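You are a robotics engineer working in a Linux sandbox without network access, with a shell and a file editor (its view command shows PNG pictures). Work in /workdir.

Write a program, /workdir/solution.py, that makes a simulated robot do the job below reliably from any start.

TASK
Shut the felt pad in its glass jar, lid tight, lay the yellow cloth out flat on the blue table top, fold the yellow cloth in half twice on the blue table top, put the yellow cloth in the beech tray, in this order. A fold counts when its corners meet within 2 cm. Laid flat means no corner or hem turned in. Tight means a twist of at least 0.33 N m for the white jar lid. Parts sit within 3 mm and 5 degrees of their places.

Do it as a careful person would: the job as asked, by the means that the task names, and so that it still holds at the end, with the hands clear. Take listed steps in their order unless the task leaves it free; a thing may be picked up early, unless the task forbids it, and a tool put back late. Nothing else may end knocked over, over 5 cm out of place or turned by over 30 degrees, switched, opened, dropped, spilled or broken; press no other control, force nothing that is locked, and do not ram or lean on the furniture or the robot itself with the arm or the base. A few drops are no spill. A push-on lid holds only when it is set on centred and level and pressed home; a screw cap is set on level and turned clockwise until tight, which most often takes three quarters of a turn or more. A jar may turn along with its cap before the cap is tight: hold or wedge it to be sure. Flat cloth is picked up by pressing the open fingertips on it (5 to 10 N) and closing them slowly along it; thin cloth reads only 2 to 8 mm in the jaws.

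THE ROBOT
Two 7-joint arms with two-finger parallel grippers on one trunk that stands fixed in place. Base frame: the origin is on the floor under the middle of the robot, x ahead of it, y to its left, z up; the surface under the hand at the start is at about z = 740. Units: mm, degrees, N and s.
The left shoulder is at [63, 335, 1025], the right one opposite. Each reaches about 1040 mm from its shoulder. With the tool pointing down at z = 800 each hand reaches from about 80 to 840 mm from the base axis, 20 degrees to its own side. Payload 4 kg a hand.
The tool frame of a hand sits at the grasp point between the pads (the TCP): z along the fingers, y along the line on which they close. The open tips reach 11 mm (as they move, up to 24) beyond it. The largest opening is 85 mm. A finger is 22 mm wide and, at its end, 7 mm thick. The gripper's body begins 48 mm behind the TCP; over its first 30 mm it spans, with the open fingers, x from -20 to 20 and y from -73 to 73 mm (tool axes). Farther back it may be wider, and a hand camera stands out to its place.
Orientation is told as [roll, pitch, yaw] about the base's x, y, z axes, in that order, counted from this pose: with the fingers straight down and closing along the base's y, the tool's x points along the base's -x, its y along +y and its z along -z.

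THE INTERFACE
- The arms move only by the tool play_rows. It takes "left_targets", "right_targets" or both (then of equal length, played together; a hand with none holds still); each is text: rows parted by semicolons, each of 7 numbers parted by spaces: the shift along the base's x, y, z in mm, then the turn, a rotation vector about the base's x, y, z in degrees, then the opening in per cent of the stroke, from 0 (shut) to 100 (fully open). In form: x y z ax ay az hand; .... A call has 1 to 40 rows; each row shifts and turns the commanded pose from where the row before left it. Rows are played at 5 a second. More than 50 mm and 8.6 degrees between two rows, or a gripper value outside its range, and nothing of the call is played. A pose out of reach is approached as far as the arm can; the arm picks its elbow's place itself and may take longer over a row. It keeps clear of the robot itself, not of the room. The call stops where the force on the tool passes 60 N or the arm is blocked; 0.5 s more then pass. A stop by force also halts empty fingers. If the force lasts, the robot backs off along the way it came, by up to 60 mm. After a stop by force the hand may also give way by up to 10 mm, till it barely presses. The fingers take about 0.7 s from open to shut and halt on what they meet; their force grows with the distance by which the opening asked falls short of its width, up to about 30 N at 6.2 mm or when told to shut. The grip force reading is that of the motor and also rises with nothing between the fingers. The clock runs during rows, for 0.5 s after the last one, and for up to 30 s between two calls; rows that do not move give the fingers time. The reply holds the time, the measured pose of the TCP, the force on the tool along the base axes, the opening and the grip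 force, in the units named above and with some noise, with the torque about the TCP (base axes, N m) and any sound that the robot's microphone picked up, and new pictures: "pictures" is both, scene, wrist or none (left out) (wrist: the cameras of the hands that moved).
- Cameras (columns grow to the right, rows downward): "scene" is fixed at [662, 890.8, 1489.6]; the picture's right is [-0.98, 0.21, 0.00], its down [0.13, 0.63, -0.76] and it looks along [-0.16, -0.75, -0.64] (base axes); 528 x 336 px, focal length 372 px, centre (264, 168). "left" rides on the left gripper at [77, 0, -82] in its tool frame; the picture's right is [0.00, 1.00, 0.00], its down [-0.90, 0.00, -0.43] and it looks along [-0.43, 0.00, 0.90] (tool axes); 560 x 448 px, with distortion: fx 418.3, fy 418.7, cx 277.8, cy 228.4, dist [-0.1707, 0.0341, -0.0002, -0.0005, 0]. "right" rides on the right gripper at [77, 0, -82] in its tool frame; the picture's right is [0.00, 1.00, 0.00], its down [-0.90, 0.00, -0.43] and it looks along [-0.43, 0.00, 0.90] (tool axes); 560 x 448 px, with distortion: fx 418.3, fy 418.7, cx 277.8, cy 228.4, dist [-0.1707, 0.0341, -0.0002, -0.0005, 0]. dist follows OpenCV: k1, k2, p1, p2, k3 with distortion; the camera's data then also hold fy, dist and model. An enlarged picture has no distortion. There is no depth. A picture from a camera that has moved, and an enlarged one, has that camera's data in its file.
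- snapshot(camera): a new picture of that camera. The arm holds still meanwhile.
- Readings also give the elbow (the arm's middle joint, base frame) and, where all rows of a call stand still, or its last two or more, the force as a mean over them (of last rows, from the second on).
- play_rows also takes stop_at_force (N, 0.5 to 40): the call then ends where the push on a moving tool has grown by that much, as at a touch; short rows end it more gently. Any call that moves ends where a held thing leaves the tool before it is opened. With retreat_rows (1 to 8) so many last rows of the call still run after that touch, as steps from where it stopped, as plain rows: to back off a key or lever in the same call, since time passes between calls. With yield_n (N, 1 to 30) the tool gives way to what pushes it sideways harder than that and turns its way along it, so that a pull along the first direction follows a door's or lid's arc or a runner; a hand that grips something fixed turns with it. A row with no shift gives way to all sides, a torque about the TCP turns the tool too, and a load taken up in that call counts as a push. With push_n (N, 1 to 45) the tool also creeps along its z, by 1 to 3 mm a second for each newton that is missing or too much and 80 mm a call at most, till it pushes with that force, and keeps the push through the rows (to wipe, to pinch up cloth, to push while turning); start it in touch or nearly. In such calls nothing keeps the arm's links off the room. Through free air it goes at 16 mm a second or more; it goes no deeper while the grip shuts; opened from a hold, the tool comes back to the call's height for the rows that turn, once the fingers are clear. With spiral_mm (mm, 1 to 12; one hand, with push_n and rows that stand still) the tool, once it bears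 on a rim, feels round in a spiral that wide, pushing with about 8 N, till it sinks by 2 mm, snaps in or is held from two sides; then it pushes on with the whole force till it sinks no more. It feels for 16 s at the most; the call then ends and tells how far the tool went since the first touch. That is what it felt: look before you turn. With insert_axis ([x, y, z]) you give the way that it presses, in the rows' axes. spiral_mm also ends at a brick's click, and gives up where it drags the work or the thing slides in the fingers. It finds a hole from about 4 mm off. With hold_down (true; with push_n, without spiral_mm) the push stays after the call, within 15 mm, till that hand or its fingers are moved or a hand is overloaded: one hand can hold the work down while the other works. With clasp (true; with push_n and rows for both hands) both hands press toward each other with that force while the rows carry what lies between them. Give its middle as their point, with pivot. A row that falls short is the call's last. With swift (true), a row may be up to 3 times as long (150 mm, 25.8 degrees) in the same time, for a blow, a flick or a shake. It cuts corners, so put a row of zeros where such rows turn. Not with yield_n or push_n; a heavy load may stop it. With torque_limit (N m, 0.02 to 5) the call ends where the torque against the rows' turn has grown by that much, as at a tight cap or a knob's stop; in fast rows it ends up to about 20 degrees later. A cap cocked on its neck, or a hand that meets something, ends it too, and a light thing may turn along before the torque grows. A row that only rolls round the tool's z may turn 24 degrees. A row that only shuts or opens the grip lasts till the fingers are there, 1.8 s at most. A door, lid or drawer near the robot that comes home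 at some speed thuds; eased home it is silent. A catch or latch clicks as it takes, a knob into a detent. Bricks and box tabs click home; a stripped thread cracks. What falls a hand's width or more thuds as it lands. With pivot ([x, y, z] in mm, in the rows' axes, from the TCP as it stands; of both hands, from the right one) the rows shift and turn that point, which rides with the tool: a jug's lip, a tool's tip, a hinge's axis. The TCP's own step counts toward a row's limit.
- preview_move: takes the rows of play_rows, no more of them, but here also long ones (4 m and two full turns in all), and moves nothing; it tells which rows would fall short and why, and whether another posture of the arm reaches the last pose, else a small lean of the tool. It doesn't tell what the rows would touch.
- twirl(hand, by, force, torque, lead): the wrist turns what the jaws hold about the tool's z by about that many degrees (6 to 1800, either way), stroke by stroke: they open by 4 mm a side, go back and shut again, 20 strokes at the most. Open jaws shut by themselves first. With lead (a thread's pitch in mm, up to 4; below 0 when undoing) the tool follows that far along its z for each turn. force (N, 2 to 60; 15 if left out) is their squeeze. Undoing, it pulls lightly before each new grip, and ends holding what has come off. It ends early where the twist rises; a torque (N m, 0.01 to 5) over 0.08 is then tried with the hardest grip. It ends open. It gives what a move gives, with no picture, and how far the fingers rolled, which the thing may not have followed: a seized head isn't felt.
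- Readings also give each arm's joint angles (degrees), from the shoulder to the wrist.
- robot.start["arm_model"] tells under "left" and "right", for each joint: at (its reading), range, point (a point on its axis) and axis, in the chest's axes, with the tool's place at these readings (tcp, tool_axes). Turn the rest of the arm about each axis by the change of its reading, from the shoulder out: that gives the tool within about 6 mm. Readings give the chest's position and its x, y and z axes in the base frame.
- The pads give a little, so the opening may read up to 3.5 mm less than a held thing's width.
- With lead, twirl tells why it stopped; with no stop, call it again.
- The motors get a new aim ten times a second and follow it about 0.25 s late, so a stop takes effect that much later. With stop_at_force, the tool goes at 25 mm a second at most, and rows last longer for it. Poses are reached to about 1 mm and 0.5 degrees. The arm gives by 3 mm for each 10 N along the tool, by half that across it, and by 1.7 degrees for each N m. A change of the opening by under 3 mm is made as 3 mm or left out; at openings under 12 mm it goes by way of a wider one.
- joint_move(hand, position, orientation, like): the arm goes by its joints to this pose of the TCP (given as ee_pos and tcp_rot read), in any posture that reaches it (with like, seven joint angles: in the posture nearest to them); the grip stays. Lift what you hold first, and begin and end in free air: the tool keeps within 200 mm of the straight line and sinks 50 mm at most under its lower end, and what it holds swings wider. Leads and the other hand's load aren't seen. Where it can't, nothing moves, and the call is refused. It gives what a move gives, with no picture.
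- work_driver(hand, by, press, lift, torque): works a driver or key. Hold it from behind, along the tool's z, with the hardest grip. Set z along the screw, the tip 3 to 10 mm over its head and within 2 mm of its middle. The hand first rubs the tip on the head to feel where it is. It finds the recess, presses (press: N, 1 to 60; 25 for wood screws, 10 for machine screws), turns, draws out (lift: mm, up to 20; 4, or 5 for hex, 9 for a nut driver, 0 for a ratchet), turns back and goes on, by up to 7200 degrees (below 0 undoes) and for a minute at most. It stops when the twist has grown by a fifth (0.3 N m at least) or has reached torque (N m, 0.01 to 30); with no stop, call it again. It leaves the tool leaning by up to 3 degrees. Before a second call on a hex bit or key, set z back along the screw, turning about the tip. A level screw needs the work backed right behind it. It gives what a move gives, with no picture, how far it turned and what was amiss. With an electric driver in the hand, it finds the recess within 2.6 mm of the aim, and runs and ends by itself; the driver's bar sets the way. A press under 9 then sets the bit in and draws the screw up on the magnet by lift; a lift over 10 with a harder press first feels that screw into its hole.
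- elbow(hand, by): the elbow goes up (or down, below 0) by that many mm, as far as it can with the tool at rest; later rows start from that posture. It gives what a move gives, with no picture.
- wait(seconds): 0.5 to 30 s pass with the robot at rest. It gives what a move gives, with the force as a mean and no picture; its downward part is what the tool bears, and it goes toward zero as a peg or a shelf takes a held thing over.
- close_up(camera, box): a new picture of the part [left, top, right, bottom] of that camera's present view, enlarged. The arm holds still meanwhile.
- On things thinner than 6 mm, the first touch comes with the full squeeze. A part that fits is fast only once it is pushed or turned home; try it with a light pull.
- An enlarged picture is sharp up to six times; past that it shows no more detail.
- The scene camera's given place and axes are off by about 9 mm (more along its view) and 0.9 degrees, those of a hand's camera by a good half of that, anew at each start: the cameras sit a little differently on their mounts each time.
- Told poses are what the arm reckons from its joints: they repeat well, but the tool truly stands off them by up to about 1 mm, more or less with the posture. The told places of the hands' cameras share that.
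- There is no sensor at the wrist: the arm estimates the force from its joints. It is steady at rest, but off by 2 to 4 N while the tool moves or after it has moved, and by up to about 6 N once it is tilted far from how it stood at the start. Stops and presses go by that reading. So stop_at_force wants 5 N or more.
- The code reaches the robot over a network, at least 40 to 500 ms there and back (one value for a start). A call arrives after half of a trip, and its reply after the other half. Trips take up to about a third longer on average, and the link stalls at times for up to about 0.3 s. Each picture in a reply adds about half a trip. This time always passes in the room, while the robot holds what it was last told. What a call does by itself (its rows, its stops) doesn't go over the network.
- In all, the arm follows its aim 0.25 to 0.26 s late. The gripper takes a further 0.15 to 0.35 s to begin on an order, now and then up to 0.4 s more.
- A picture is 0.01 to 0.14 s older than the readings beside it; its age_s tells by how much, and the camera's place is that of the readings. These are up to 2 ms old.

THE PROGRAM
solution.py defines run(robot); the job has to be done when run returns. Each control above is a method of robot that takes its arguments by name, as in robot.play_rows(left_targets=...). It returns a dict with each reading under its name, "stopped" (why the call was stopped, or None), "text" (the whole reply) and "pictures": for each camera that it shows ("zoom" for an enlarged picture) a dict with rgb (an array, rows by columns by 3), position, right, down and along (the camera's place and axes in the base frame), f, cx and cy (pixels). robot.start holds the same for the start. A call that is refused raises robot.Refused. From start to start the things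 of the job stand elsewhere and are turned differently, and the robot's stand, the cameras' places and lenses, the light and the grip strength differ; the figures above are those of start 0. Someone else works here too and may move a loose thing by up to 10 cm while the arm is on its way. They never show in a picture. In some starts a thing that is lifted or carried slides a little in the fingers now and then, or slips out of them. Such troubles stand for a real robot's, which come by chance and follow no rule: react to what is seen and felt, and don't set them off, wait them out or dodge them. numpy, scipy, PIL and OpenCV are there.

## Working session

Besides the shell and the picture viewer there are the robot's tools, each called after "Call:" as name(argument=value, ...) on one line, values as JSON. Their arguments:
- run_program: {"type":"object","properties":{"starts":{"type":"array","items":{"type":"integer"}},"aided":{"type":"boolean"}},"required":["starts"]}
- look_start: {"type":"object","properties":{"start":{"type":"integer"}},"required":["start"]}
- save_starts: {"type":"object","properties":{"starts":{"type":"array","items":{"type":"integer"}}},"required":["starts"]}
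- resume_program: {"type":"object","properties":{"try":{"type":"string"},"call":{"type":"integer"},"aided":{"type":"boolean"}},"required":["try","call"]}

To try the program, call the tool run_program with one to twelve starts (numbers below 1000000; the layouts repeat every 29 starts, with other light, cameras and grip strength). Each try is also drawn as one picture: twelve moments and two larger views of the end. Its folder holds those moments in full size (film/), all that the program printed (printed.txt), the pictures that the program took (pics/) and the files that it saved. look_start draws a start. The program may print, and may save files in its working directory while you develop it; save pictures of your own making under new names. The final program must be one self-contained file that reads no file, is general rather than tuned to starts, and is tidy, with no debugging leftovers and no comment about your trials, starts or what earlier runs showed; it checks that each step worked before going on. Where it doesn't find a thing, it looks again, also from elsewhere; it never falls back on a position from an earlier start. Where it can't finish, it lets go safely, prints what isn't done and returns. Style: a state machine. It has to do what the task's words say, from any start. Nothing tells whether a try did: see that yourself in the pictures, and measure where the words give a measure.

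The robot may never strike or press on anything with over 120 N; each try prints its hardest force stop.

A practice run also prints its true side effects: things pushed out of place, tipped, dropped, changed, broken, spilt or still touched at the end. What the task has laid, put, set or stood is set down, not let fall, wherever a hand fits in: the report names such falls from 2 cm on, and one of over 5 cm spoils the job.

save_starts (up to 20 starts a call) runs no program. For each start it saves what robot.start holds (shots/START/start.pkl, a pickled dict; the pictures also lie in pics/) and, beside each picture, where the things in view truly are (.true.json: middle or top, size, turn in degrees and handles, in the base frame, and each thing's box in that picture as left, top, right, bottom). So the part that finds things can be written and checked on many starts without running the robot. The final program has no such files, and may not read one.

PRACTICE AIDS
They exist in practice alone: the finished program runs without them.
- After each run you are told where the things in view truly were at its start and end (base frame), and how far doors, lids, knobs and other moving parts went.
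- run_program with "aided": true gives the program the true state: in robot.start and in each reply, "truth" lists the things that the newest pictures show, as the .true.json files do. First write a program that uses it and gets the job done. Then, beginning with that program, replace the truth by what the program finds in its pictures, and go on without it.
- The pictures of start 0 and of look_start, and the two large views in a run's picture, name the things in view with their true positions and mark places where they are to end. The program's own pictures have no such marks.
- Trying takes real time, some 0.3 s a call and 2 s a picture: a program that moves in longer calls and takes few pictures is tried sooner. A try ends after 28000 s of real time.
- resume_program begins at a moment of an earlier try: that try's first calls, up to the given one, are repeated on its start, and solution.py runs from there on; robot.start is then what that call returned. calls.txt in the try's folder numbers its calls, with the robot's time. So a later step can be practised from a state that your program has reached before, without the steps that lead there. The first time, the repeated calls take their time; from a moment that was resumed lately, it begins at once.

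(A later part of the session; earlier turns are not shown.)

```bash
cd /workdir; cat src/g_cloth.py
```

```text
# ---------------------------------------------------------------- the cloth

PRESS = {1: 8.0, 2: 10.0, 4: 15.0}  # the force with which the fingertips are set on so many layers
PEEKAT = lambda cloth, tag: None


def is_flat(outline, rippled=False):
    """Whether the outline is that of the whole cloth, with no corner or hem turned in; it may be allowed a ripple."""
    corners = outline.corners()
    rim = [xy for k in range(4) for xy in np.linspace(corners[k - 1], corners[k], 9)]
    lacks = np.tile(FLAT, 2) - sides_of(corners)
    full = outline.share > 0.975 and lacks.max() < 18.5 if rippled else outline.share > 0.988 and lacks.max() < 14.5
    return bool(outline.whole and full and lacks.min() > -11.0 and lacks[::2].mean() < 16.0
                and min(map(outline.depth, corners)) > -8.0 and min(map(outline.depth, rim)) > -9.5)


@dataclass
class Fold:
    """Folded cloth: the way that its last crease faces, and on which sides of that (1 is left) its own corners lie."""
    crease: np.ndarray
    sides: tuple

    def stacks(self, corners):
        """Which of these four corners of the outline are those where the cloth's own corners meet."""
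        return [int((corners @ (side * left_of(self.crease) - self.crease)).argmax()) for side in self.sides]

    def miss(self, outline):
        """Roughly by how much the corners miss each other, told by the area that the cloth covers, by the tips that
        stand out, and by where the top layer ends."""
        corners = outline.corners()
        misses = [600.0 * abs(outline.share * 4 / len(self.sides) - 1.015)]
        for k in self.stacks(corners):
            ways = units(corners[[k - 1, k - 3]] - corners[k])
            short = [outline.shortfall(corners[k], *pair) for pair in (ways, ways[::-1])]
            misses += [outline.stagger(corners[k]), norm(short) + 4.0]
        return max(misses)


def dog_ears(outline):
    """The corners that are turned in, of a cloth that lies almost flat."""
    corners = outline.corners()
    ways = [unit(unit(corners[k - 1] - corners[k]) + unit(corners[k - 3] - corners[k])) for k in range(4)]
    return [Corner(xy, left_of(inward), inward, inset=0.0, exact=True) for xy, inward in zip(corners, ways)
            if outline.share > 0.9 and outline.depth(xy) < -5.5]


def edge_corner(outline, index, sense, chord):
    along = unit(outline.way(index, sense) + chord)
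    return Corner(outline.points[index], along, sense * left_of(along))


def tip_corner(outline, index):
    inward = turned(outline.way(index, 1), outline.angle(index) / 2)
    return Corner(outline.points[index], turned(inward, 45.0), turned(inward, -45.0), 45.0)


def spreading_choices(outline, table, trail):
    """Pairs of places to take a crumpled cloth by, with their worth and whether the cloth is slack between them.
    Best are the two ends of a whole edge, and of a short one, which leaves the cloth lying handy for its first fold;
    next come a square corner and a point far along its edge, last any two tips.
    What trailed in the last lay hung free, so its corners are true ones, and single."""
    points, count = outline.points, len(outline.points)
    tips = [i for i in outline.tips() if table.margin(points[i]) > 0.0]
    square = {i: np.exp(-((outline.angle(i) - 90.0) / 22.0) ** 2) for i in tips}
    fresh = {i: np.clip(1.0 - ((points[i] - points) @ trail).max() / 220.0, 0.0, 1.0) if trail is not None else 0.0 for i in tips}
    for i in tips:
        fresh[i] = max(fresh[i], np.clip((cdist(points[[i]], points).max() - norm(CLOTH) + 16.0) / 10.0, 0.0, 1.0))
    for i, j in itertools.permutations(tips, 2):
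        chord, arc = points[j] - points[i], outline.stretch(i, 1, 0.0, 2.0 * ((j - i) % count))
        bow = np.abs((arc - points[i]) @ left_of(unit(chord))).max()
        if CLOTH[1] - 55.0 < norm(chord) < CLOTH[0] + 14.0 and bow < 45.0:
            keen = np.interp(outline.share, [0.6, 0.85], [1.0, 2.5])
            short = np.abs(CLOTH - 5.0 - norm(chord)).min()
            worth = 2.4 + square[i] + square[j] + keen * (0.7 * (fresh[i] + fresh[j]) - short / 60.0) - bow / 50.0
            worth += np.interp(outline.share, [0.95, 0.98], [0.5, 3.0]) * (norm(chord) < FLAT.mean())
            yield worth, [edge_corner(outline, i, 1, unit(chord)), edge_corner(outline, j, -1, -unit(chord))], False
    for i, sense in itertools.product(tips, (1, -1)):
        end = (i + sense * int(outline.straight(i, sense) / 2)) % count
        length = norm(points[end] - points[i])
        flap = np.radians(np.clip(2.0 * outline.angle(end) - 180.0, 1.0, 90.0))
        length = min(length, CLOTH[1]) - 15.0 - max(0.0, min((CLOTH.mean() - length) * np.cos(flap), HEM / np.tan(flap)))
        if length > 150.0 and outline.share < 0.8:
            far = (i + sense * int(length / 2)) % count
            chord = unit(points[far] - points[i])
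            yield (square[i] * (0.8 + 1.5 * length / CLOTH[0] + fresh[i]),
                   [edge_corner(outline, i, sense, chord), edge_corner(outline, far, -sense, -chord)], False)
    for i, j in itertools.combinations(tips, 2):
        apart = norm(points[i] - points[j])
        if 175.0 < apart < 400.0:
            worth = 0.3 + 0.3 * (square[i] + square[j]) + 0.4 * (square[i] * fresh[i] + square[j] * fresh[j])
            yield worth, [tip_corner(outline, i), tip_corner(outline, j)], True


class ClothWork:
    """Pinches the cloth up, lets it hang, and lays it down again: flat, folded, or in the tray."""

    def __init__(self, cell):
        self.cell, self.arms = cell, cell.arms
        self.chance = np.random.default_rng(1)
        self.trail = None
        self.shares, self.pulled, self.swept, self.slid = [], [], False, False
        self.folded = self.expected = None
        self.deeper = 0.0

    def zone(self):
        """The free part of the top, between the jar at its left end and the tray."""
        cell, top = self.cell, self.cell.top
        left = max([-top.half[0] + 30.0] + [top.local(xy)[0] + 68.0 for disc, xy in cell.places.items() if disc is SHUT_JAR])
        right = top.local(cell.tray.corners)[:, 0].min() - 12.0
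        left = min(left, right - 425.0)
        return Patch(top.point((left + right) / 2, 0.0), top.u, np.array([(right - left) / 2, top.half[1] - 22.0]))

    @cached_property
    def edge_costs(self):
        return edge_costs(self.cell.table(), self.zone())

    def look(self, level=TOP + 2.0):
        cell = self.cell
        near = next(xy for xy in (self.expected, cell.outline and cell.outline.middle, self.zone().centre) if xy is not None)
        self.expected = None
        return cell.look_at_cloth(near, level, closely=bool(self.folded))

    def rehearse(self, route):
        """Whether the robot itself finds that the hands can go from rest along this route, and back."""
        cell, top = self.cell, self.cell.top
        cell.retire()
        return self.arms.can_play({side: top.way(side, self.arms.pose(side), first.raised(70.0), PINCH)
                                   + [Step(poses[side]) for poses in route] + top.way(side, route[-1][side], top.rest(side))[:2]
                                   for side, first in route[0].items()})

    def pick(self, plans):
        """The first of the plans that passes its rehearsal, or None. No way to take the cloth up is tried over twice."""
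        tried = []
        for plan in itertools.islice(plans, 40):
            if tried.count(id(plan.lift)) < 2 and len(tried) < 8:
                tried.append(id(plan.lift))
                if self.rehearse([plan.carry.holds, *plan.lift, *plan.run]):
                    return plan
        return None

    def plan(self, outline, corners, lay):
        """The best way to lay the cloth. Unless that is to leave it flat, its trailing edge has to be handy for the next."""
        def onward(plan):
            cost = np.interp(bearing(-plan.lane.way), *self.edge_costs, period=360.0)
            return cost * plan.flipped if lay.whole else 0.5 * max(0.0, cost - 220.0)

        return self.pick(plans_to_lay(self.cell.table(), self.zone(), outline, corners, lay, onward))

    def set_on(self, poses, gap):
        """Takes the hands to just above these poses on the cloth."""
        if not self.cell.travel({side: pose.raised(70.0) for side, pose in poses.items()}, gap):
            raise Trouble("the hands can't get to the cloth")
        self.arms.go({side: [Step(pose.raised(12.0), speed=150.0)] for side, pose in poses.items()}, tolerance=12.0)

    def press(self, holds, force=PRESS[1]):
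        """Presses the open fingertips down on the cloth. Returns the reading that stands for this force."""
        arms = self.arms
        free = {side: arms.force(side)[2] for side in holds}
        push = force + float(np.clip(max(free.values()), 0.0, 5.0)) * (force > 9.0)
        for rows in (9, 4, 4):
            arms.play({side: [Step(rows=rows)] for side in holds}, push_n=push, insert_axis=DOWN)
            if all(arms.force(side)[2] > min(push - 1.5, free[side] + force - 2.5) for side in holds):
                break
        return push

    def gather(self, holds, force):
        """Presses the open fingertips on the cloth and closes them along it, which raises a ridge between them."""
        arms = self.arms
        push = self.press(holds, force) + 1.0
        arms.play({side: [Step(hold.gathered(arms.pose(side), 14.0), 14.0, rows=6, ramp=True), Step(rows=2)]
                   for side, hold in holds.items()}, push_n=push, insert_axis=DOWN)
        PEEKAT(self, 'half')
        return push

    def clamp(self, sides, push=0.0):
        """Shuts the fingers on the ridge: as the hand eases off the top, or with a push that keeps all layers in."""
        arms = self.arms
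        if push:
            arms.play({side: [Step(gap=0.0), Step(rows=3)] for side in sides}, push_n=push, insert_axis=DOWN)
            self.squeeze(sides, push_n=push, insert_axis=DOWN)
        else:
            arms.play({side: [Step(gap=0.0), Step(arms.pose(side).raised(5.0), rows=3), Step(rows=2)] for side in sides})
        self.squeeze(sides)
        PEEKAT(self, 'shut')

    def squeeze(self, sides, **pushing):
        """The fingers halt on bunched cloth, which then gives way; they are eased and shut again till they are firm."""
        arms = self.arms
        for _ in range(2 if pushing else 3):
            slack = [side for side in sides if arms.grip(side) < 17.0]
            if slack:
                arms.play({side: [Step(gap=max(4.0, arms.gap(side) + 1.0)), Step(gap=0.0),
                                  Step(rows=3) if pushing else Step(arms.pose(side).raised(1.5), rows=2)] for side in slack}, **pushing)

    def catch(self, side, tent):
        """Shuts the hand's fingers on the tent into which the other hand raises the cloth."""
        arms = self.arms
        arms.play({OTHER[side]: [Step(tent[OTHER[side]], rows=8), Step(rows=2)], side: [Step(tent[side], 60.0, rows=8), Step(rows=2)]})
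        PEEKAT(self, 'tent')
        arms.play({side: [Step(gap=20.0, rows=2, ramp=True), Step(gap=0.0, rows=4)]})
        self.squeeze([side])

    def pinch(self, holds, tent=None):
        """Takes hold of the cloth. Several layers are pressed till the fingers are shut, unless that stalls them.
        Of loose layers a pinch gets only the upper one, so a hand at such an edge waits for the other to raise them."""
        firm = {side: hold for side, hold in holds.items() if not hold.corner.loose}
        layers = max(hold.corner.layers for hold in holds.values())
        self.set_on(holds, PINCH)
        push = self.gather(firm, PRESS[layers])
        self.clamp(firm, push * (layers > 1 and max(map(self.arms.gap, firm)) < 35.0))
        for side in holds.keys() - firm.keys():
            self.catch(side, tent)
        self.deeper = 0.0 if self.holds_all(holds) else (self.deeper + 5.0) % 15.0
        if not self.holds_all(holds):
            self.release({side: -hold.closing for side, hold in holds.items()})
            raise Trouble("the fingers caught no cloth")

    def holds_all(self, holds):
        return all(self.arms.gap(side) > 1.2 for side in holds)

    def follow(self, route, speed):
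        """Goes along a route with the cloth; a hand that loses it on the way goes on all the same."""
        ways = {side: [Step(poses[side], speed=speed) for poses in route] for side in route[0]}
        for _ in range(3):
            stopped = self.arms.play(ways)
            if not stopped:
                return
            if "left the tool" not in stopped:
                break
            side = next(iter(ways))
            gaps = [norm(step.pose.p - self.arms.pose(side).p) for step in ways[side] if step.pose]
            ways = {side: way[int(np.argmin(gaps)):] for side, way in ways.items()}
        raise Trouble(stopped)

    def release(self, outward, opening=PINCH, strokes=None):
        """Opens the fingers on the top with the inner one still, so that the outer one strokes the hem out."""
        arms = self.arms
        arms.play({side: [Step(rows=4)] for side in outward}, push_n=4.0, insert_axis=DOWN)
        shrunk = tip_length(0.0) - tip_length(opening)
        arms.play({side: [Step(arms.pose(side).shifted(at(way * opening / 2, 0.0) + shrunk * arms.pose(side).axes[:, 2]),
                               opening, rows=6, ramp=True), Step(rows=2)] for side, way in outward.items()},
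                  push_n=4.0, insert_axis=DOWN)
        PEEKAT(self, 'opened')
        if strokes:
            arms.play({side: [Step(arms.pose(side).shifted(at(shift, 0.0)), speed=30.0), Step(rows=1)] for side, shift in strokes.items()},
                      push_n=6.0, insert_axis=DOWN)
        arms.play({side: [Step(arms.pose(side).raised(70.0), speed=150.0)] for side in outward})

    def slip_off(self, sides):
        """Opens leaning fingers a little, the lower one staying where it is, and draws them back off the fold."""
        ways = {}
        for side in sides:
            pose = self.arms.pose(side)
            opened = pose.shifted(pose.axes[:, 1] * np.sign(pose.axes[2, 1]) * 10.0)
            clear = opened.shifted(-50.0 * pose.axes[:, 2])
            ways[side] = [Step(opened, 24.0, rows=4, ramp=True), Step(rows=2), Step(clear, speed=50.0), Step(clear.raised(50.0))]
        self.arms.play(ways)
        PEEKAT(self, 'opened')

    def stretch(self, plan):
        """Moves the hands apart till the cloth is taut between them; returns the way down for that span."""
        carry, lay, arms = plan.carry, plan.lay, self.arms
        height = TOP + lay.tail + 70.0
        wide = replace(carry, spread=lay.span / carry.span)
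        out = np.diff([carry.points(plan.hub)["left"], wide.points(plan.hub)["left"]], axis=0)[0]
        leans = wide.poses(wide.points(plan.hub), height)
        self.follow([{side: leans[side].shifted(at(out * k, 0.0)) for side, k in zip(SIDES, (-1, 1))}], 200.0)
        arms.play({side: [Step(leans[side], speed=20.0)] for side in SIDES}, stop_at_force=5.0)
        tips = [arms.pose(side).p + arms.pose(side).axes @ carry.holds[side].tip for side in SIDES]
        carry.spread = (norm(tips[0] - tips[1]) - 4.0) / carry.span
        lanes = [plan.lane, *sorted((lane for lane in lay.lanes(carry.table) if lane.way @ plan.lane.way > 0.9),
                                    key=lambda lane: norm(lane.edge - plan.lane.edge))]
        shifts = np.outer([0.0, 1.0, -1.0], unit(out) * (lay.span - carry.span * carry.spread) / 2)
        runs = (carry.run(replace(lane, start=lane.start + shift, edge=lane.edge + shift), lay) for lane in lanes for shift in shifts)
        return next(filter(self.can_follow, itertools.islice(filter(None, runs), 5)), None) or self.narrowed(plan)

    def narrowed(self, plan):
        """The plan's own way down, with the hands drawn together to the span that the cloth allows."""
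        inward = turned(plan.carry.holds["right"].point - plan.carry.middle, plan.carry.turn) * (plan.wide.spread - plan.carry.spread)
        run = [{"left": poses["left"].shifted(at(inward, 0.0)), "right": poses["right"].shifted(at(-inward, 0.0))} for poses in plan.run]
        if not self.can_follow(run):
            raise Trouble("the cloth can't be laid at this span")
        return run

    def can_follow(self, route):
        return self.arms.can_play({side: [Step(poses[side]) for poses in route] for side in route[0]})

    def lay_down(self, plan):
        """Takes the cloth up and lays it out along the plan's lane."""
        carry, lane = plan.carry, plan.lane
        self.pinch(carry.holds, plan.lift[0])
        self.folded = None
        self.follow(plan.lift, 220.0)
        run = self.stretch(plan) if plan.lay.span > carry.span > 0.0 and not plan.lay.folding else plan.run
        if plan.lay.whole and not lane.over_edge:
            detour = carry.iron(plan.hub, lane, plan.lay)
            if detour and self.can_follow(detour):
                self.follow(detour, 160.0)
        self.follow(run[:1], 180.0)
        self.arms.call("wait", seconds=0.8)
        PEEKAT(self, 'hung')
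        self.follow(run[1:4], 110.0 if plan.lay.folding else 160.0)
        PEEKAT(self, 'glide')
        self.follow(run[4:], 60.0)
        PEEKAT(self, 'landed')
        if plan.lay.folding:
            self.slip_off(carry.holds)
        else:
            strokes = {side: 15.0 * lane.way + 10.0 * unit(turned(hold.point - carry.middle, carry.turn))
                       for side, hold in carry.holds.items()}
            self.release({side: -turned(hold.closing, carry.turn) for side, hold in carry.holds.items()},
                         PINCH, plan.lay.whole and strokes)
        self.trail, self.expected = lane.way, lane.edge + lane.way * plan.lay.length / 2
        self.pulled, self.swept, self.slid = [] if plan.lay.whole else [1.0], False, False

    def touch(self, offers, shift):
        """Presses shut fingertips on the cloth, in the cheapest pose from which they can go by `shift`. Returns the hand, or None."""
        for poses in sorted(offers, key=cost_of):
            (side, pose), = poses.items()
            if self.rehearse([poses, {side: pose.shifted(at(shift, 0.0))}]):
                self.set_on(poses, 0.0)
                self.press(poses)
                return side
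        return None

    def sweep(self, corners, outline):
        """Opens the fingers on the cloth at each of the corners, so that the outer one strokes a dog-ear out."""
        for corner in corners:
            offers = [{side: replace(hold.gathered(hold, 0.0), cost=hold.cost) for side, hold in holds.items()}
                      for holds in pinches(self.cell.table(), [corner], outline, 1.0)]
            side = self.touch(offers, -35.0 * corner.inward)
            if side:
                self.release({side: -corner.inward}, 70.0)

    def pull(self, outline):
        """Pulls a pleat out between the two hands; the one on the hem presses lightly, to slip when the cloth is taut.
        Tells whether that was done."""
        arms = self.arms
        for poses, light, mover, stroke in itertools.islice(pulls(self.cell.table(), self.zone(), outline, self.trail), 6):
            if self.rehearse([poses, {**poses, mover: poses[mover].shifted(stroke)}]):
                self.set_on(poses, 0.0)
                pushes = {light: self.press(poses, 7.0), OTHER[light]: 17.0}
                arms.play({OTHER[mover]: [Step(rows=4)]}, push_n=pushes[OTHER[mover]], insert_axis=DOWN, hold_down=True)
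                arms.play({mover: [Step(rows=3), Step(arms.pose(mover).shifted(stroke), speed=40.0), Step(rows=1)]},
                          push_n=pushes[mover], insert_axis=DOWN)
                arms.play({side: [Step(arms.pose(side).raised(70.0), speed=150.0)] for side in poses})
                return True
        return False

    def touch_up(self, outline):
        """Sets right cloth that lies mostly open, without taking it up: it is drawn in if it hangs over the front edge,
        it is pulled for as long as that gains something, and its corners are swept once. Tells whether anything was done."""
        top = self.cell.top
        depths = top.local(outline.points)[:, 1]
        room = top.half[1] - 25.0 - depths.max()
        if outline.share > 0.5 and depths.min() < -top.half[1] - 8.0 and room > 25.0 and not self.slid:
            self.slid = True
            if self.slide(outline, top.v * min(room, 100.0)):
                return True
        if self.trail is not None and outline.share > max([0.7, *self.pulled]) + 0.008:
            self.pulled.append(outline.share)
            if self.pull(outline):
                return True
        if dog_ears(outline) and not self.swept:
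            self.swept = True
            self.sweep(dog_ears(outline), outline)
            return True
        return False

    def handy_shift(self, outline):
        """The shift that takes the cloth to where it can best be pinched for a fold; None if it can't be anywhere."""
        table, zone, crease = self.cell.table(), self.zone(), self.folded.crease if self.folded else None
        places, found = zone.local(outline.points), []
        for u, v in itertools.product(*np.linspace(-zone.half - 8.0 - places.min(0), zone.half + 8.0 - places.max(0), 5).T):
            shift = u * zone.u + v * zone.v
            moved = Outline(outline.points + shift)
            for holds in pinches(table, middle_line(moved.corners(), crease), moved, 1.0) if norm(shift) > 20.0 else ():
                found.append((cost_of(holds) + 0.1 * norm(moved.middle - zone.centre), shift))
        return min(found, key=lambda item: item[0])[1] if found else None

    def slide(self, outline, shift):
        """Draws the cloth over the top, with a fingertip at its leading edge. Tells whether that was done."""
        table, way = self.cell.table(), unit(shift)
        spot = outline.points[(units(outline.points - outline.middle) @ way).argmax()] - 23.0 * way
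        found = (table.choose({side: fingertip_offers(table, side, spot, shift)}) for side in SIDES)
        side = self.touch(filter(None, found), shift)
        if side:
            goal = self.arms.pose(side).shifted(at(shift, 0.0))
            self.arms.play({side: [Step(goal, speed=60.0), Step(goal.raised(70.0), speed=150.0)]})
            self.expected = outline.middle + shift
        return bool(side)

    def lay_best(self, outline, choices, deeper=0.0):
        """Lays the cloth out by the best of these choices, taking it so much further in. Tells whether there was a way."""
        zone, plans = self.zone(), []
        for worth, corners, slack in sorted(choices, key=lambda choice: -choice[0])[:14]:
            if plans and (len(plans) > 2 or worth < max(plan[0] for plan in plans)):
                break
            apart = norm(corners[0].point - corners[1].point)
            whole = apart > CLOTH[1] - (60.0 if outline.share > 0.55 else 28.0) and not slack
            outer = (14.0 if whole and outline.share > 0.7 else 7.0) + 1.4 * deeper
            corners = [replace(corner, inset=corner.inset + deeper, outer=outer) for corner in corners]
            for span in (370.0, 290.0) if slack else (TAUT, 0.0) if whole else (0.0,):
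                lay = whole_lay(zone, corners, span) if whole else Lay(
                    zone, CLOTH[0], min(max(apart, span) + 70.0, 390.0), outer + HEM - 7.0, span, 0.3 if slack else 1.0)
                plan = self.plan(outline, corners, lay)
                if plan:
                    plans.append((worth - plan.cost / 130.0, plan))
                    break
        if plans:
            self.lay_down(max(plans)[1])
        return bool(plans)

    def spread_out(self, outline):
        """One round of opening the cloth up. After a round that gained nothing it is taken further in, where the fingers
        get only its top layer; after several, it is shaken up by one tip."""
        self.shares.append(outline.share)
        near_misses = sum(share > 0.85 for share in self.shares)
        idle = [len(self.shares) > n and max(self.shares[-n:]) < min(self.shares[-n - 1] + 0.04, 0.8) for n in (1, 4)]
        whim = 2.5 if near_misses > 3 and outline.share > 0.85 else 0.3
        choices = [(worth + self.chance.uniform(0.0, whim if worth > 2.6 else 0.3), corners, slack)
                   for worth, corners, slack in spreading_choices(outline, self.cell.table(), self.trail)]
        if near_misses > 8 or idle[1] or not self.lay_best(outline, choices, self.deeper or 12.0 * idle[0]):
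            self.drag(outline, self.chance.permutation(outline.tips()), self.deeper)

    def unfold(self, outline):
        """Opens the cloth again by the side that is opposite the last crease; a light pinch gets only its top layer."""
        corners = outline.corners()
        stacks = corners[self.folded.stacks(corners)]
        ends = max((side_corners(corners, k) for k in range(4)), key=lambda ends: ends[0].inward @ self.folded.crease)
        self.shares.clear()
        if not self.lay_best(outline, [(0.0, ends, False)], 8.0 + self.deeper):
            self.drag(outline, sorted(outline.tips(), key=lambda i: cdist(outline.points[[i]], stacks).min()), 14.0)

    def drag(self, outline, tips, deeper):
        """Lifts the cloth with one hand by the first of these tips that can be had, and lays it along the front."""
        table, zone = self.cell.table(), self.zone()
        front = Patch(zone.point(0.0, -50.0), zone.u, zone.half - [0.0, 50.0])
        self.shares.clear()
        for index in tips:
            corner = tip_corner(outline, index)
            corner = replace(corner, inset=corner.inset + deeper, outer=corner.outer + deeper)
            plan = table.margin(corner.point) > -25.0 and self.plan(outline, [corner], Lay(front, CLOTH[0], 200.0, fussy=0.2))
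            if plan:
                return self.lay_down(plan)
        raise Trouble("no part of the cloth can be pinched")

    def shove(self, outline):
        """Takes the tip of the heap that lies nearest to the small things over to the heap's far side."""
        cell = self.cell
        things = np.array(list(cell.places.values()))
        zone = self.zone()
        back = Patch(zone.point(zone.half[0] - 120.0, 60.0), zone.u, np.array([120.0, zone.half[1] - 60.0]))
        for index in sorted(outline.tips(), key=lambda i: cdist(outline.points[i:i + 1], things).min()):
            corners = [tip_corner(outline, index)]
            plan = self.pick(plans_to_lay(cell.table(), zone, outline, corners, Lay(back, 200.0, 150.0, fussy=0.2)))
            if plan:
                return self.lay_down(plan)
        raise Trouble("the cloth can't be got out of the way")

    def fold(self, outline):
        """Lifts the cloth by both ends of its middle line, so that the halves hang evenly, and lays it down so.
        The lower half takes the longer way round the fingers, so it is given a little more. Tells whether there was a way."""
        crease = self.folded.crease if self.folded else None
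        plan = self.pick(plans_to_fold(self.cell.table(), self.zone(), self.cell.tray, outline, crease, self.trail))
        if plan is None:
            return False
        way, turn = plan.lane.way, plan.carry.turn
        plan.carry.holds = {side: hold.shifted(at(turned(-3.0 * way, -turn), 0.0)) for side, hold in plan.carry.holds.items()}
        self.lay_down(plan)
        self.folded = Fold(way, (1, -1) if crease is None else (np.sign(-turned(crease, turn) @ left_of(way)),))
        return True

    def tow(self, outline, tows_from):
        """Takes the folded cloth by its last crease and draws it along. Tells whether there was a way."""
        for holds, route, way in routes_to_tow(self.cell.table(), outline, self.folded.crease, tows_from)[:6]:
            if self.rehearse([holds, *route]):
                self.pinch(holds)
                self.follow(route[:-1], 130.0)
                self.follow(route[-1:], 60.0)
                self.release(dict.fromkeys(holds, way), 34.0)
                self.folded.crease, self.expected = way, next(iter(route[-1].values())).p[:2] - 55.0 * way
                return True
        return False
```

```bash
cd /workdir; cat src/h_job.py src/dev.py src/exp23.py
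```

```text
# ---------------------------------------------------------------- the job

PATIENCE = 20000.0  # after so many seconds of real time a fold that is not quite right is no longer done over
OVERTIME = 2000.0  # and so much later the work ends
MISS = 19.0  # the most by which the corners of a fold may seem to miss each other


class Job:
    """The state machine. Each state does one step, checks it, and names the next state."""

    TRIES = {"begin": 3, "search": 8, "calibrate": 4, "stand_jar": 8, "free_things": 4, "pad": 8, "lid": 8, "tighten": 5,
             "park": 4, "flatten": 600, "second_fold": 100, "stow": 100, "check": 60, "unfold": 150}

    def __init__(self, robot):
        self.cell = Cell(robot)
        self.cloth = ClothWork(self.cell)
        self.state, self.began = "begin", time.monotonic()
        self.jar = None
        self.calibrated = []
        self.tugged = False
        self.unfoldings = self.slides = 0
        self.tries = dict.fromkeys(self.TRIES, 0)
        self.to_do = ["the pad is not in the jar", "the lid is not tight", "the cloth has not lain flat",
                      "the cloth is not folded twice", "the cloth is not in the tray"]

    def run(self):
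        while self.state and self.tries[self.state] < self.TRIES[self.state] and self.time_taken() < PATIENCE + OVERTIME:
            self.tries[self.state] += 1
            try:
                self.state = getattr(self, self.state)()
            except Trouble as trouble:
                print(f"{self.state}: {trouble}")
                self.make_safe()
                self.state = self.after_trouble(self.state)
        self.make_safe()
        print("Not done: " + "; ".join(self.to_do) if self.to_do else "The job is done.")

    def time_taken(self):
        return time.monotonic() - self.began

    def make_safe(self):
        try:
            self.cell.let_go()
        except Trouble as trouble:
            print(f"letting go: {trouble}")

    def after_trouble(self, state):
        if state in ("calibrate", "stand_jar", "free_things", "pad", "lid", "tighten", "park"):
            return "search"
        if self.unfoldings > 5 or not self.cloth.folded and state in ("second_fold", "stow", "check", "unfold"):
            self.cloth.folded, self.unfoldings = None, 0
            return "flatten"
        return state

    def done(self, text):
        if text in self.to_do:
            self.to_do.remove(text)

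    def slide(self, outline):
        """Moves cloth that can't be folded where it lies; every third time it is rather laid out anew."""
        self.slides += 1
        shift = self.cloth.handy_shift(outline) if self.slides % 3 else None
        return shift is not None and self.cloth.slide(outline, shift)

    def worth_redoing(self, outline, limit):
        """Whether the fold seems to miss by more than the limit, while there is time to do it over."""
        return self.cloth.folded.miss(outline) > limit and self.time_taken() < PATIENCE

    def begin(self):
        self.cell.find_top()
        for side in sorted(SIDES, key=lambda side: -abs(self.cell.top.rest(side).heading)):
            self.cell.arms.swing(side, self.cell.top.rest(side))
        self.cell.find_top()
        return "search"

    def search(self):
        cell = self.cell
        shut = SHUT_JAR in cell.places
        if not cell.search((SHUT_JAR,) if shut else (JAR, PAD, LID)):
            if list(cell.places) == [LID] and "the pad is not in the jar" not in self.to_do:
                cell.places = {SHUT_JAR: cell.places[LID]}
                return "search"
            if not cell.tray or not cell.outline or not cell.places:
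                raise Trouble("not all the things show")
            return "free_things"
        self.jar = self.jar or JarWork(cell)
        if shut:
            return "tighten" if "the lid is not tight" in self.to_do else "park"
        return "calibrate" if not self.calibrated else "stand_jar"

    def calibrate(self):
        side = OTHER[self.jar.hand] if self.calibrated else self.jar.hand
        self.cell.calibrate(side, known=bool(self.calibrated))
        self.calibrated.append(side)
        return "pad" if len(self.calibrated) == 2 else "stand_jar"

    def stand_jar(self):
        if not self.jar.stand_jar(JAR):
            return "free_things"
        return "pad" if len(self.calibrated) == 2 else "calibrate"

    def free_things(self):
        outline = self.cloth.look()
        self.cloth.shove(outline)
        return "search"

    def pad(self):
        if not self.jar.pad_is_in():
            if not self.jar.fetch(PAD):
                return "free_things"
            self.jar.put_pad_in()
            return "pad"
        self.done("the pad is not in the jar")
        del self.cell.places[PAD]
        return "lid"

    def lid(self):
        if not self.jar.fetch(LID):
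            return "free_things"
        self.jar.screw_lid_on()
        return "tighten"

    def tighten(self):
        if not self.jar.stand_jar(SHUT_JAR):
            return "free_things"
        if not self.jar.tighten(0.6 if self.tries["tighten"] < 3 else 0.48):
            return "tighten"
        self.done("the lid is not tight")
        return "park"

    def park(self):
        return "flatten" if self.jar.park() else "free_things"

    def flatten(self):
        outline = self.cloth.look()
        if not is_flat(outline) and self.cloth.touch_up(outline):
            return "flatten"
        if is_flat(outline, rippled=True):
            if self.cell.top.margin(outline.points) > 0.0:
                self.done("the cloth has not lain flat")
                if self.cloth.fold(outline):
                    return "second_fold"
            if self.slide(outline):
                return "flatten"
        self.cloth.spread_out(outline)
        return "flatten"

    def second_fold(self):
        outline = self.cloth.look(TOP + 3.0)
        if self.worth_redoing(outline, 15.0):
            return "unfold"
        if not self.cloth.fold(outline):
            return "second_fold" if self.slide(outline) else "unfold"
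        self.tugged = False
        return "stow"

    def stow(self):
        self.cell.look_at_tray()
        outline = self.cloth.look(TOP + 5.0)
        if self.worth_redoing(outline, MISS):
            return "unfold"
        if self.cloth.tow(outline, partial(tows, self.cell.top, self.cell.tray)):
            return "check"
        if self.tugged or not self.cloth.tow(outline, tugs):
            return "unfold"
        self.tugged = True
        return "stow"

    def unfold(self):
        self.unfoldings += 1
        self.cloth.unfold(self.cloth.look(TOP + 4.0) if self.unfoldings > 1 else self.cell.outline)
        self.unfoldings = 0
        return "flatten"

    def check(self):
        outline = self.cloth.look(TRAY_FLOOR + 5.0)
        if self.cell.tray.margin(outline.points) < 6.0 or self.worth_redoing(outline, MISS):
            return "unfold"
        if self.cloth.folded.miss(outline) <= MISS:
            self.done("the cloth is not folded twice")
        self.done("the cloth is not in the tray")
        return None


def run(robot):
    Job(robot).run()


# ================================================================ dev only
import os, time, json, pickle, sys, traceback
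LOG = open('log.txt', 'w')
START = int(os.path.basename(os.getcwd()).split('start')[-1]) if 'start' in os.path.basename(os.getcwd()) else -1
np.set_printoptions(precision=1, suppress=True, linewidth=200)
def log(*a): print(*a, file=LOG, flush=True)
class Enough(BaseException): pass
class Spy:
    def __init__(s, robot):
        s._r = robot; s.start = robot.start; s.Refused = robot.Refused; s.n = 0; s.truth = {}; s.t0 = time.time(); s.clock = 0
        s._see(robot.start)
    def _see(s, r):
        for x in r.get('truth') or []: s.truth[x['name']] = x
    def __getattr__(s, name):
        def f(**k):
            s.n += 1
            who = '<'.join([fr.name for fr in traceback.extract_stack()[::-1] if fr.name not in ('f', 'w', 'call', 'play', 'go', 'can_play', '<genexpr>', '<listcomp>', '<dictcomp>')][:2])
            opt = {a: b for a, b in k.items() if not a.endswith('_targets') and (a, b) != ('pictures', 'none') and a != 'insert_axis'}
            try: r = getattr(s._r, name)(**k)
            except s.Refused as e:
                log(f'[{s.n}] {name} {who} {opt} REFUSED {e}'); s.n -= 1; raise
            if name == 'preview_move':
                if 'fall short' in r['text']: log(f'[{s.n}] PREVIEW {who}', r['text'].replace('\n', ' | ').replace('hand would fall short', '').replace('; another posture of the arm reaches the last pose', '')[:230])
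                return r
            s._see(r); s.clock = r.get('clock') or s.clock
            hands = [h for h in SIDES if h + '_targets' in k or k.get('hand') == h]
            n = max([k[h + '_targets'].count(';') + 1 for h in SIDES if h + '_targets' in k], default=0)
            o = f"[{s.n}] {r.get('clock')}s {name if name != 'play_rows' else str(n) + 'r'} {who} {opt if opt and name != 'joint_move' else ''}"
            if 'left_ee_pos' in r:
                for h in hands:
                    P = read_pose(r, h)
                    o += f" |{h[0]} {P.p} h{P.heading:.0f} l{P.lean.round().astype(int)} F{np.array(r[h+'_contact_force'])} Mz{r[h+'_moment'][2]} gap {r[h+'_finger_gap']}/{r[h+'_grasp_force']:.0f}"
            extra = [l for l in r['text'].split('\n') if l.strip() and not l.startswith(('left_', 'right_', 'clock', 'chest', 'taken')) and 'joints allow' not in l]
            if extra and name not in ('snapshot', 'close_up'): o += '\n      ! ' + ' | '.join(extra)[:260]
            log(o)
            return r
        return f
SPY = None; REC = []; JOB = None
LIMIT = float(os.environ.get('LIMIT', 0)) or None
def tcloth():
    c = SPY.truth.get('yellow cloth')
    if not c: return None
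    q = np.array(c['own_corners']); d = cdist(q, q)
    return f"open {c['lies_open']} top {c['top_z']} q {q.astype(int).tolist()} sides {[int(d[i, (i + 1) % 4]) for i in range(4)]} diag {int(d[0, 2])},{int(d[1, 3])}"
def tthing(n):
    t = SPY.truth.get(n)
    return t and f"{n[-3:]} {t['centre']} yaw {t['yaw']} tilt {t['tilt']}"
NAMES = {'jar': 'glass jar', 'pad': 'felt pad', 'lid': 'white jar lid', 'shut jar': 'white jar lid'}
def hook(owner, name, after=None, before=None):
    f = owner[name] if isinstance(owner, dict) else getattr(owner, name)
    def w(*a, **k):
        if before: before(*a, **k)
        r = f(*a, **k)
        if after: after(r, *a, **k)
        return r
    if isinstance(owner, dict): owner[name] = w
    else: setattr(owner, name, w)
def rec(kind, **k):
    REC.append(dict(kind=kind, n=SPY.n, clock=SPY.clock, truth=dict(SPY.truth), **k)); pickle.dump(REC, open('rec.pkl', 'wb'))
def err(disc, xy):
    t = SPY.truth.get(NAMES[disc.name]); return t and (xy - np.array(t['centre'][:2]))
LAST = {}
def _view(r, cell, cam): LAST['view'] = dict(picture=r.picture, mount=cell.mounts[cam].copy(), cast=np.array(cell.casts[cam]), cam=cam)
def _look(o, cloth, *a):
    c = o.corners(); T = cloth.cell.top
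    log(f'  LOOK share {o.share:.3f} whole {o.whole} flat {is_flat(o)} sides {sides_of(c).round()} miss {cloth.folded and round(min(999, cloth.folded.miss(o)))} TRUE', tcloth())
    px = View(LAST['view']['picture'], LAST['view']['mount']).pixels(np.column_stack([o.points, np.full(len(o.points), TOP)]))
    box = np.clip([*px.min(0) - 25, *px.max(0) + 25], 0, [560, 448, 560, 448]).astype(int).tolist()
    zoom = SPY.close_up(camera=LAST['view']['cam'], box=box)['pictures']['zoom']
    rec('look', zoom=zoom, points=o.points, view=LAST['view'], top=(T.centre, T.u, T.half), trail=cloth.trail, size=cloth.folded and ((360, 180) if len(cloth.folded.sides) == 2 else (187, 177)), crease=cloth.folded and cloth.folded.crease, sides=cloth.folded and cloth.folded.sides, tray=(cloth.cell.tray.centre, cloth.cell.tray.u))
def _pinch(cloth, p):
    T = cloth.cell.top; fold = not next(iter(p.carry.holds.values())).gather
    log('  PLAN', f"fold {fold} span {p.carry.span:.0f}->{p.lay.span} cost {p.cost:.0f} turn {p.carry.turn:.0f}{' flip' * (p.flipped and not fold)}{' whole' * p.lay.whole} way {wrap(bearing(p.lane.way)-bearing(T.u)):.0f} edge {T.local(p.lane.edge).astype(int)}",
        ' '.join(f"{s[0]}{T.local(h.point).astype(int)} cl{wrap(bearing(h.closing)-bearing(T.u)):.0f} tilt{norm(h.lean):.0f}" for s, h in p.carry.holds.items()))
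    rec('plan', holds={s: (h.point, h.closing) for s, h in p.carry.holds.items()}, edge=p.lane.edge, way=p.lane.way, fold=fold, span=p.lay.span, cost=p.cost, turn=p.carry.turn)
BASE = 0
def plain(x):
    import dataclasses
    if isinstance(x, Disc): return ('Disc', x.name)
    if isinstance(x, View): return None
    if dataclasses.is_dataclass(x): return ('DC', type(x).__name__, {f.name: plain(getattr(x, f.name)) for f in dataclasses.fields(x)})
    if isinstance(x, dict): return {plain(k): plain(v) for k, v in x.items()}
    return x
def fancy(x):
    if isinstance(x, tuple) and len(x) and isinstance(x[0], str) and x[0] == 'Disc': return {d.name: d for d in SHOWN}[x[1]]
    if isinstance(x, tuple) and len(x) and isinstance(x[0], str) and x[0] == 'DC': return globals()[x[1]](**fancy(x[2]))
    if isinstance(x, dict): return {fancy(k): fancy(v) for k, v in x.items()}
    return x
STATES = {}
def save_state(job, name):
    import copy
    own = lambda o, skip: {k: v for k, v in vars(o).items() if k not in skip}
    STATES[SPY.n + BASE] = copy.deepcopy(plain(dict(state=name, cell=own(job.cell, ('arms',)), asked=job.cell.arms.asked, hand=job.jar and job.jar.hand,
                         cloth=own(job.cloth, ('cell', 'arms')), job=own(job, ('cell', 'cloth', 'jar')))))
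    pickle.dump(STATES, open('states.pkl', 'wb'))
def load_state(robot, run, n):
    global BASE
    BASE = n; S = fancy(pickle.load(open(f'/workdir/runs/{run}/states.pkl', 'rb'))[n]); job = Job(robot)
    vars(job.cell).update(S['cell']); vars(job.cloth).update(S['cloth']); vars(job).update(S['job']); job.cell.arms.asked = S['asked']
    job.tries = dict.fromkeys(Job.TRIES, 0)
    if S['hand']: job.jar = JarWork(job.cell); job.jar.hand = S['hand']
    job.state = S['state']; return job, S['state']
def _state(name):
    def before(job):
        log(f'STATE {name} n={SPY.n + BASE} t={SPY.clock} real={time.time() - SPY.t0:.0f}')
        save_state(job, name)
        if STOP(name, SPY.clock): raise Enough()
    return before
STOP = lambda name, clock: clock > 660
for _n in Job.TRIES:
    if hasattr(Job, _n): hook(Job, _n, before=_state(_n))
hook(Cell, 'view', _view)
hook(globals(), 'edge_costs', lambda r, T, z: log('  EDGES', dict(zip(wrap(r[0] - bearing(T.u)).round().tolist(), r[1].round().tolist()))))
hook(Cell, 'search', lambda r, c, discs: log('  SEARCH', r, 'top', c.top.centre, f'{bearing(c.top.u):.1f}', c.top.half, 'tray', c.tray and (c.tray.centre, round(bearing(c.tray.u))), (SPY.truth.get('beech tray') or {}).get('centre'), (SPY.truth.get('beech tray') or {}).get('yaw'), {d.name: err(d, xy) for d, xy in c.places.items()}))
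hook(globals(), 'find_disc', lambda r, v, d, t, near=None, within=130., least=1., tray=None: within < 30 and log(f'  DISC {d.name} within {within} score {r[1]:.2f} err', err(d, r[0])))
hook(Cell, 'spot', lambda r, c, d, *a: log(f'  SPOT {d.name} gone {r:.1f} err', err(d, c.places[d]), *[tthing(n) for n in ('glass jar', 'white jar lid') if d is SHUT_JAR]))
hook(Cell, 'calibrate', lambda r, c, side, known: log('  CAL', side, c.mounts[side][:3], np.array2string(c.mounts[side][3:], precision=2), 'err', err(JAR, c.places[JAR])))
hook(ClothWork, 'look', _look)
hook(ClothWork, 'lay_down', before=_pinch)
hook(globals(), 'routes_to_tow', lambda r, T, o, cr, f: log('  STOW', len(r), r and (list(r[0][0]), len(r[0][1]), 'turn', round(wrap(bearing(r[0][2]) - bearing(cr))))))
hook(ClothWork, 'sweep', before=lambda c, cs, o: (log('  SWEEP', len(cs), [round(o.depth(x.point)) for x in cs]), rec('sweep', at=[x.point for x in cs])))
hook(ClothWork, 'pull', lambda r, c, o: (log('  PULL', r), r and rec('sweep', at=[])))
hook(Arms, 'twisted', lambda r, a, s: log('  JOINTS', s, r, a.reply[s + '_joint angles']))
hook(ClothWork, 'slide', lambda r, c, o, d: log('  SLIDE', r, c.cell.top.local(c.cell.top.centre + d)))
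hook(ClothWork, 'stretch', lambda r, c, p: log(f'  STRETCH {p.carry.span:.0f} -> {p.carry.span * p.carry.spread:.0f}'))
_print = print
def print(*a, **k):
    _print(*a, **k)
    if 'file' not in k: _print('PRINT', *a, file=LOG, flush=True)
_run = run
def main(robot): _run(robot)
def run(robot):
    global SPY
    SPY = Spy(robot)
    try: main(SPY)
    except Enough: log('ENOUGH')
    except Exception: log(traceback.format_exc()); print('EXC')
    log('END', SPY.clock, f'real {time.time() - SPY.t0:.0f}')

STOP = lambda name, clock: name in ('flatten', 'unfold') and clock > 1600
MODE = dict(tags=(), pics=())
def PEEKAT(c, tag):
    A = c.arms
    if tag not in MODE['tags'] + MODE['pics']: return
    if tag in MODE['pics']:
        cv2.imwrite(f'my_{SPY.n:03d}_{tag}.png', np.vstack([SPY.snapshot(camera=s)['pictures'][s]['rgb'][:, :, ::-1] for s in SIDES]))
    else: SPY.snapshot(camera='scene')
    log('   now', tag, *[f"{s[0]} {A.gap(s)}/{A.grip(s):.0f}" for s in SIDES], tcloth())
def _lay(c, p):
    MODE.update(tags=('hung', 'landed') if p.lay.folding else (), pics=('tent',))
hook(ClothWork, 'lay_down', before=_lay)
hook(ClothWork, 'tow', before=lambda *a: MODE.update(tags=('shut', 'opened')))
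hook(ClothWork, 'sweep', before=lambda *a: MODE.update(tags=()))
def _true_redo(self, o, limit):
    who = sys._getframe(1).f_code.co_name
    q = np.array(SPY.truth['yellow cloth']['own_corners'], float); D = np.sort(cdist(q, q)[np.triu_indices(4, 1)])
    return who == 'check' or (D[1] > 20 and self.cloth.folded.miss(o) > limit if who == 'second_fold' else D[-1] > 28 and self.cloth.folded.miss(o) > limit)
Job.worth_redoing = _true_redo
```

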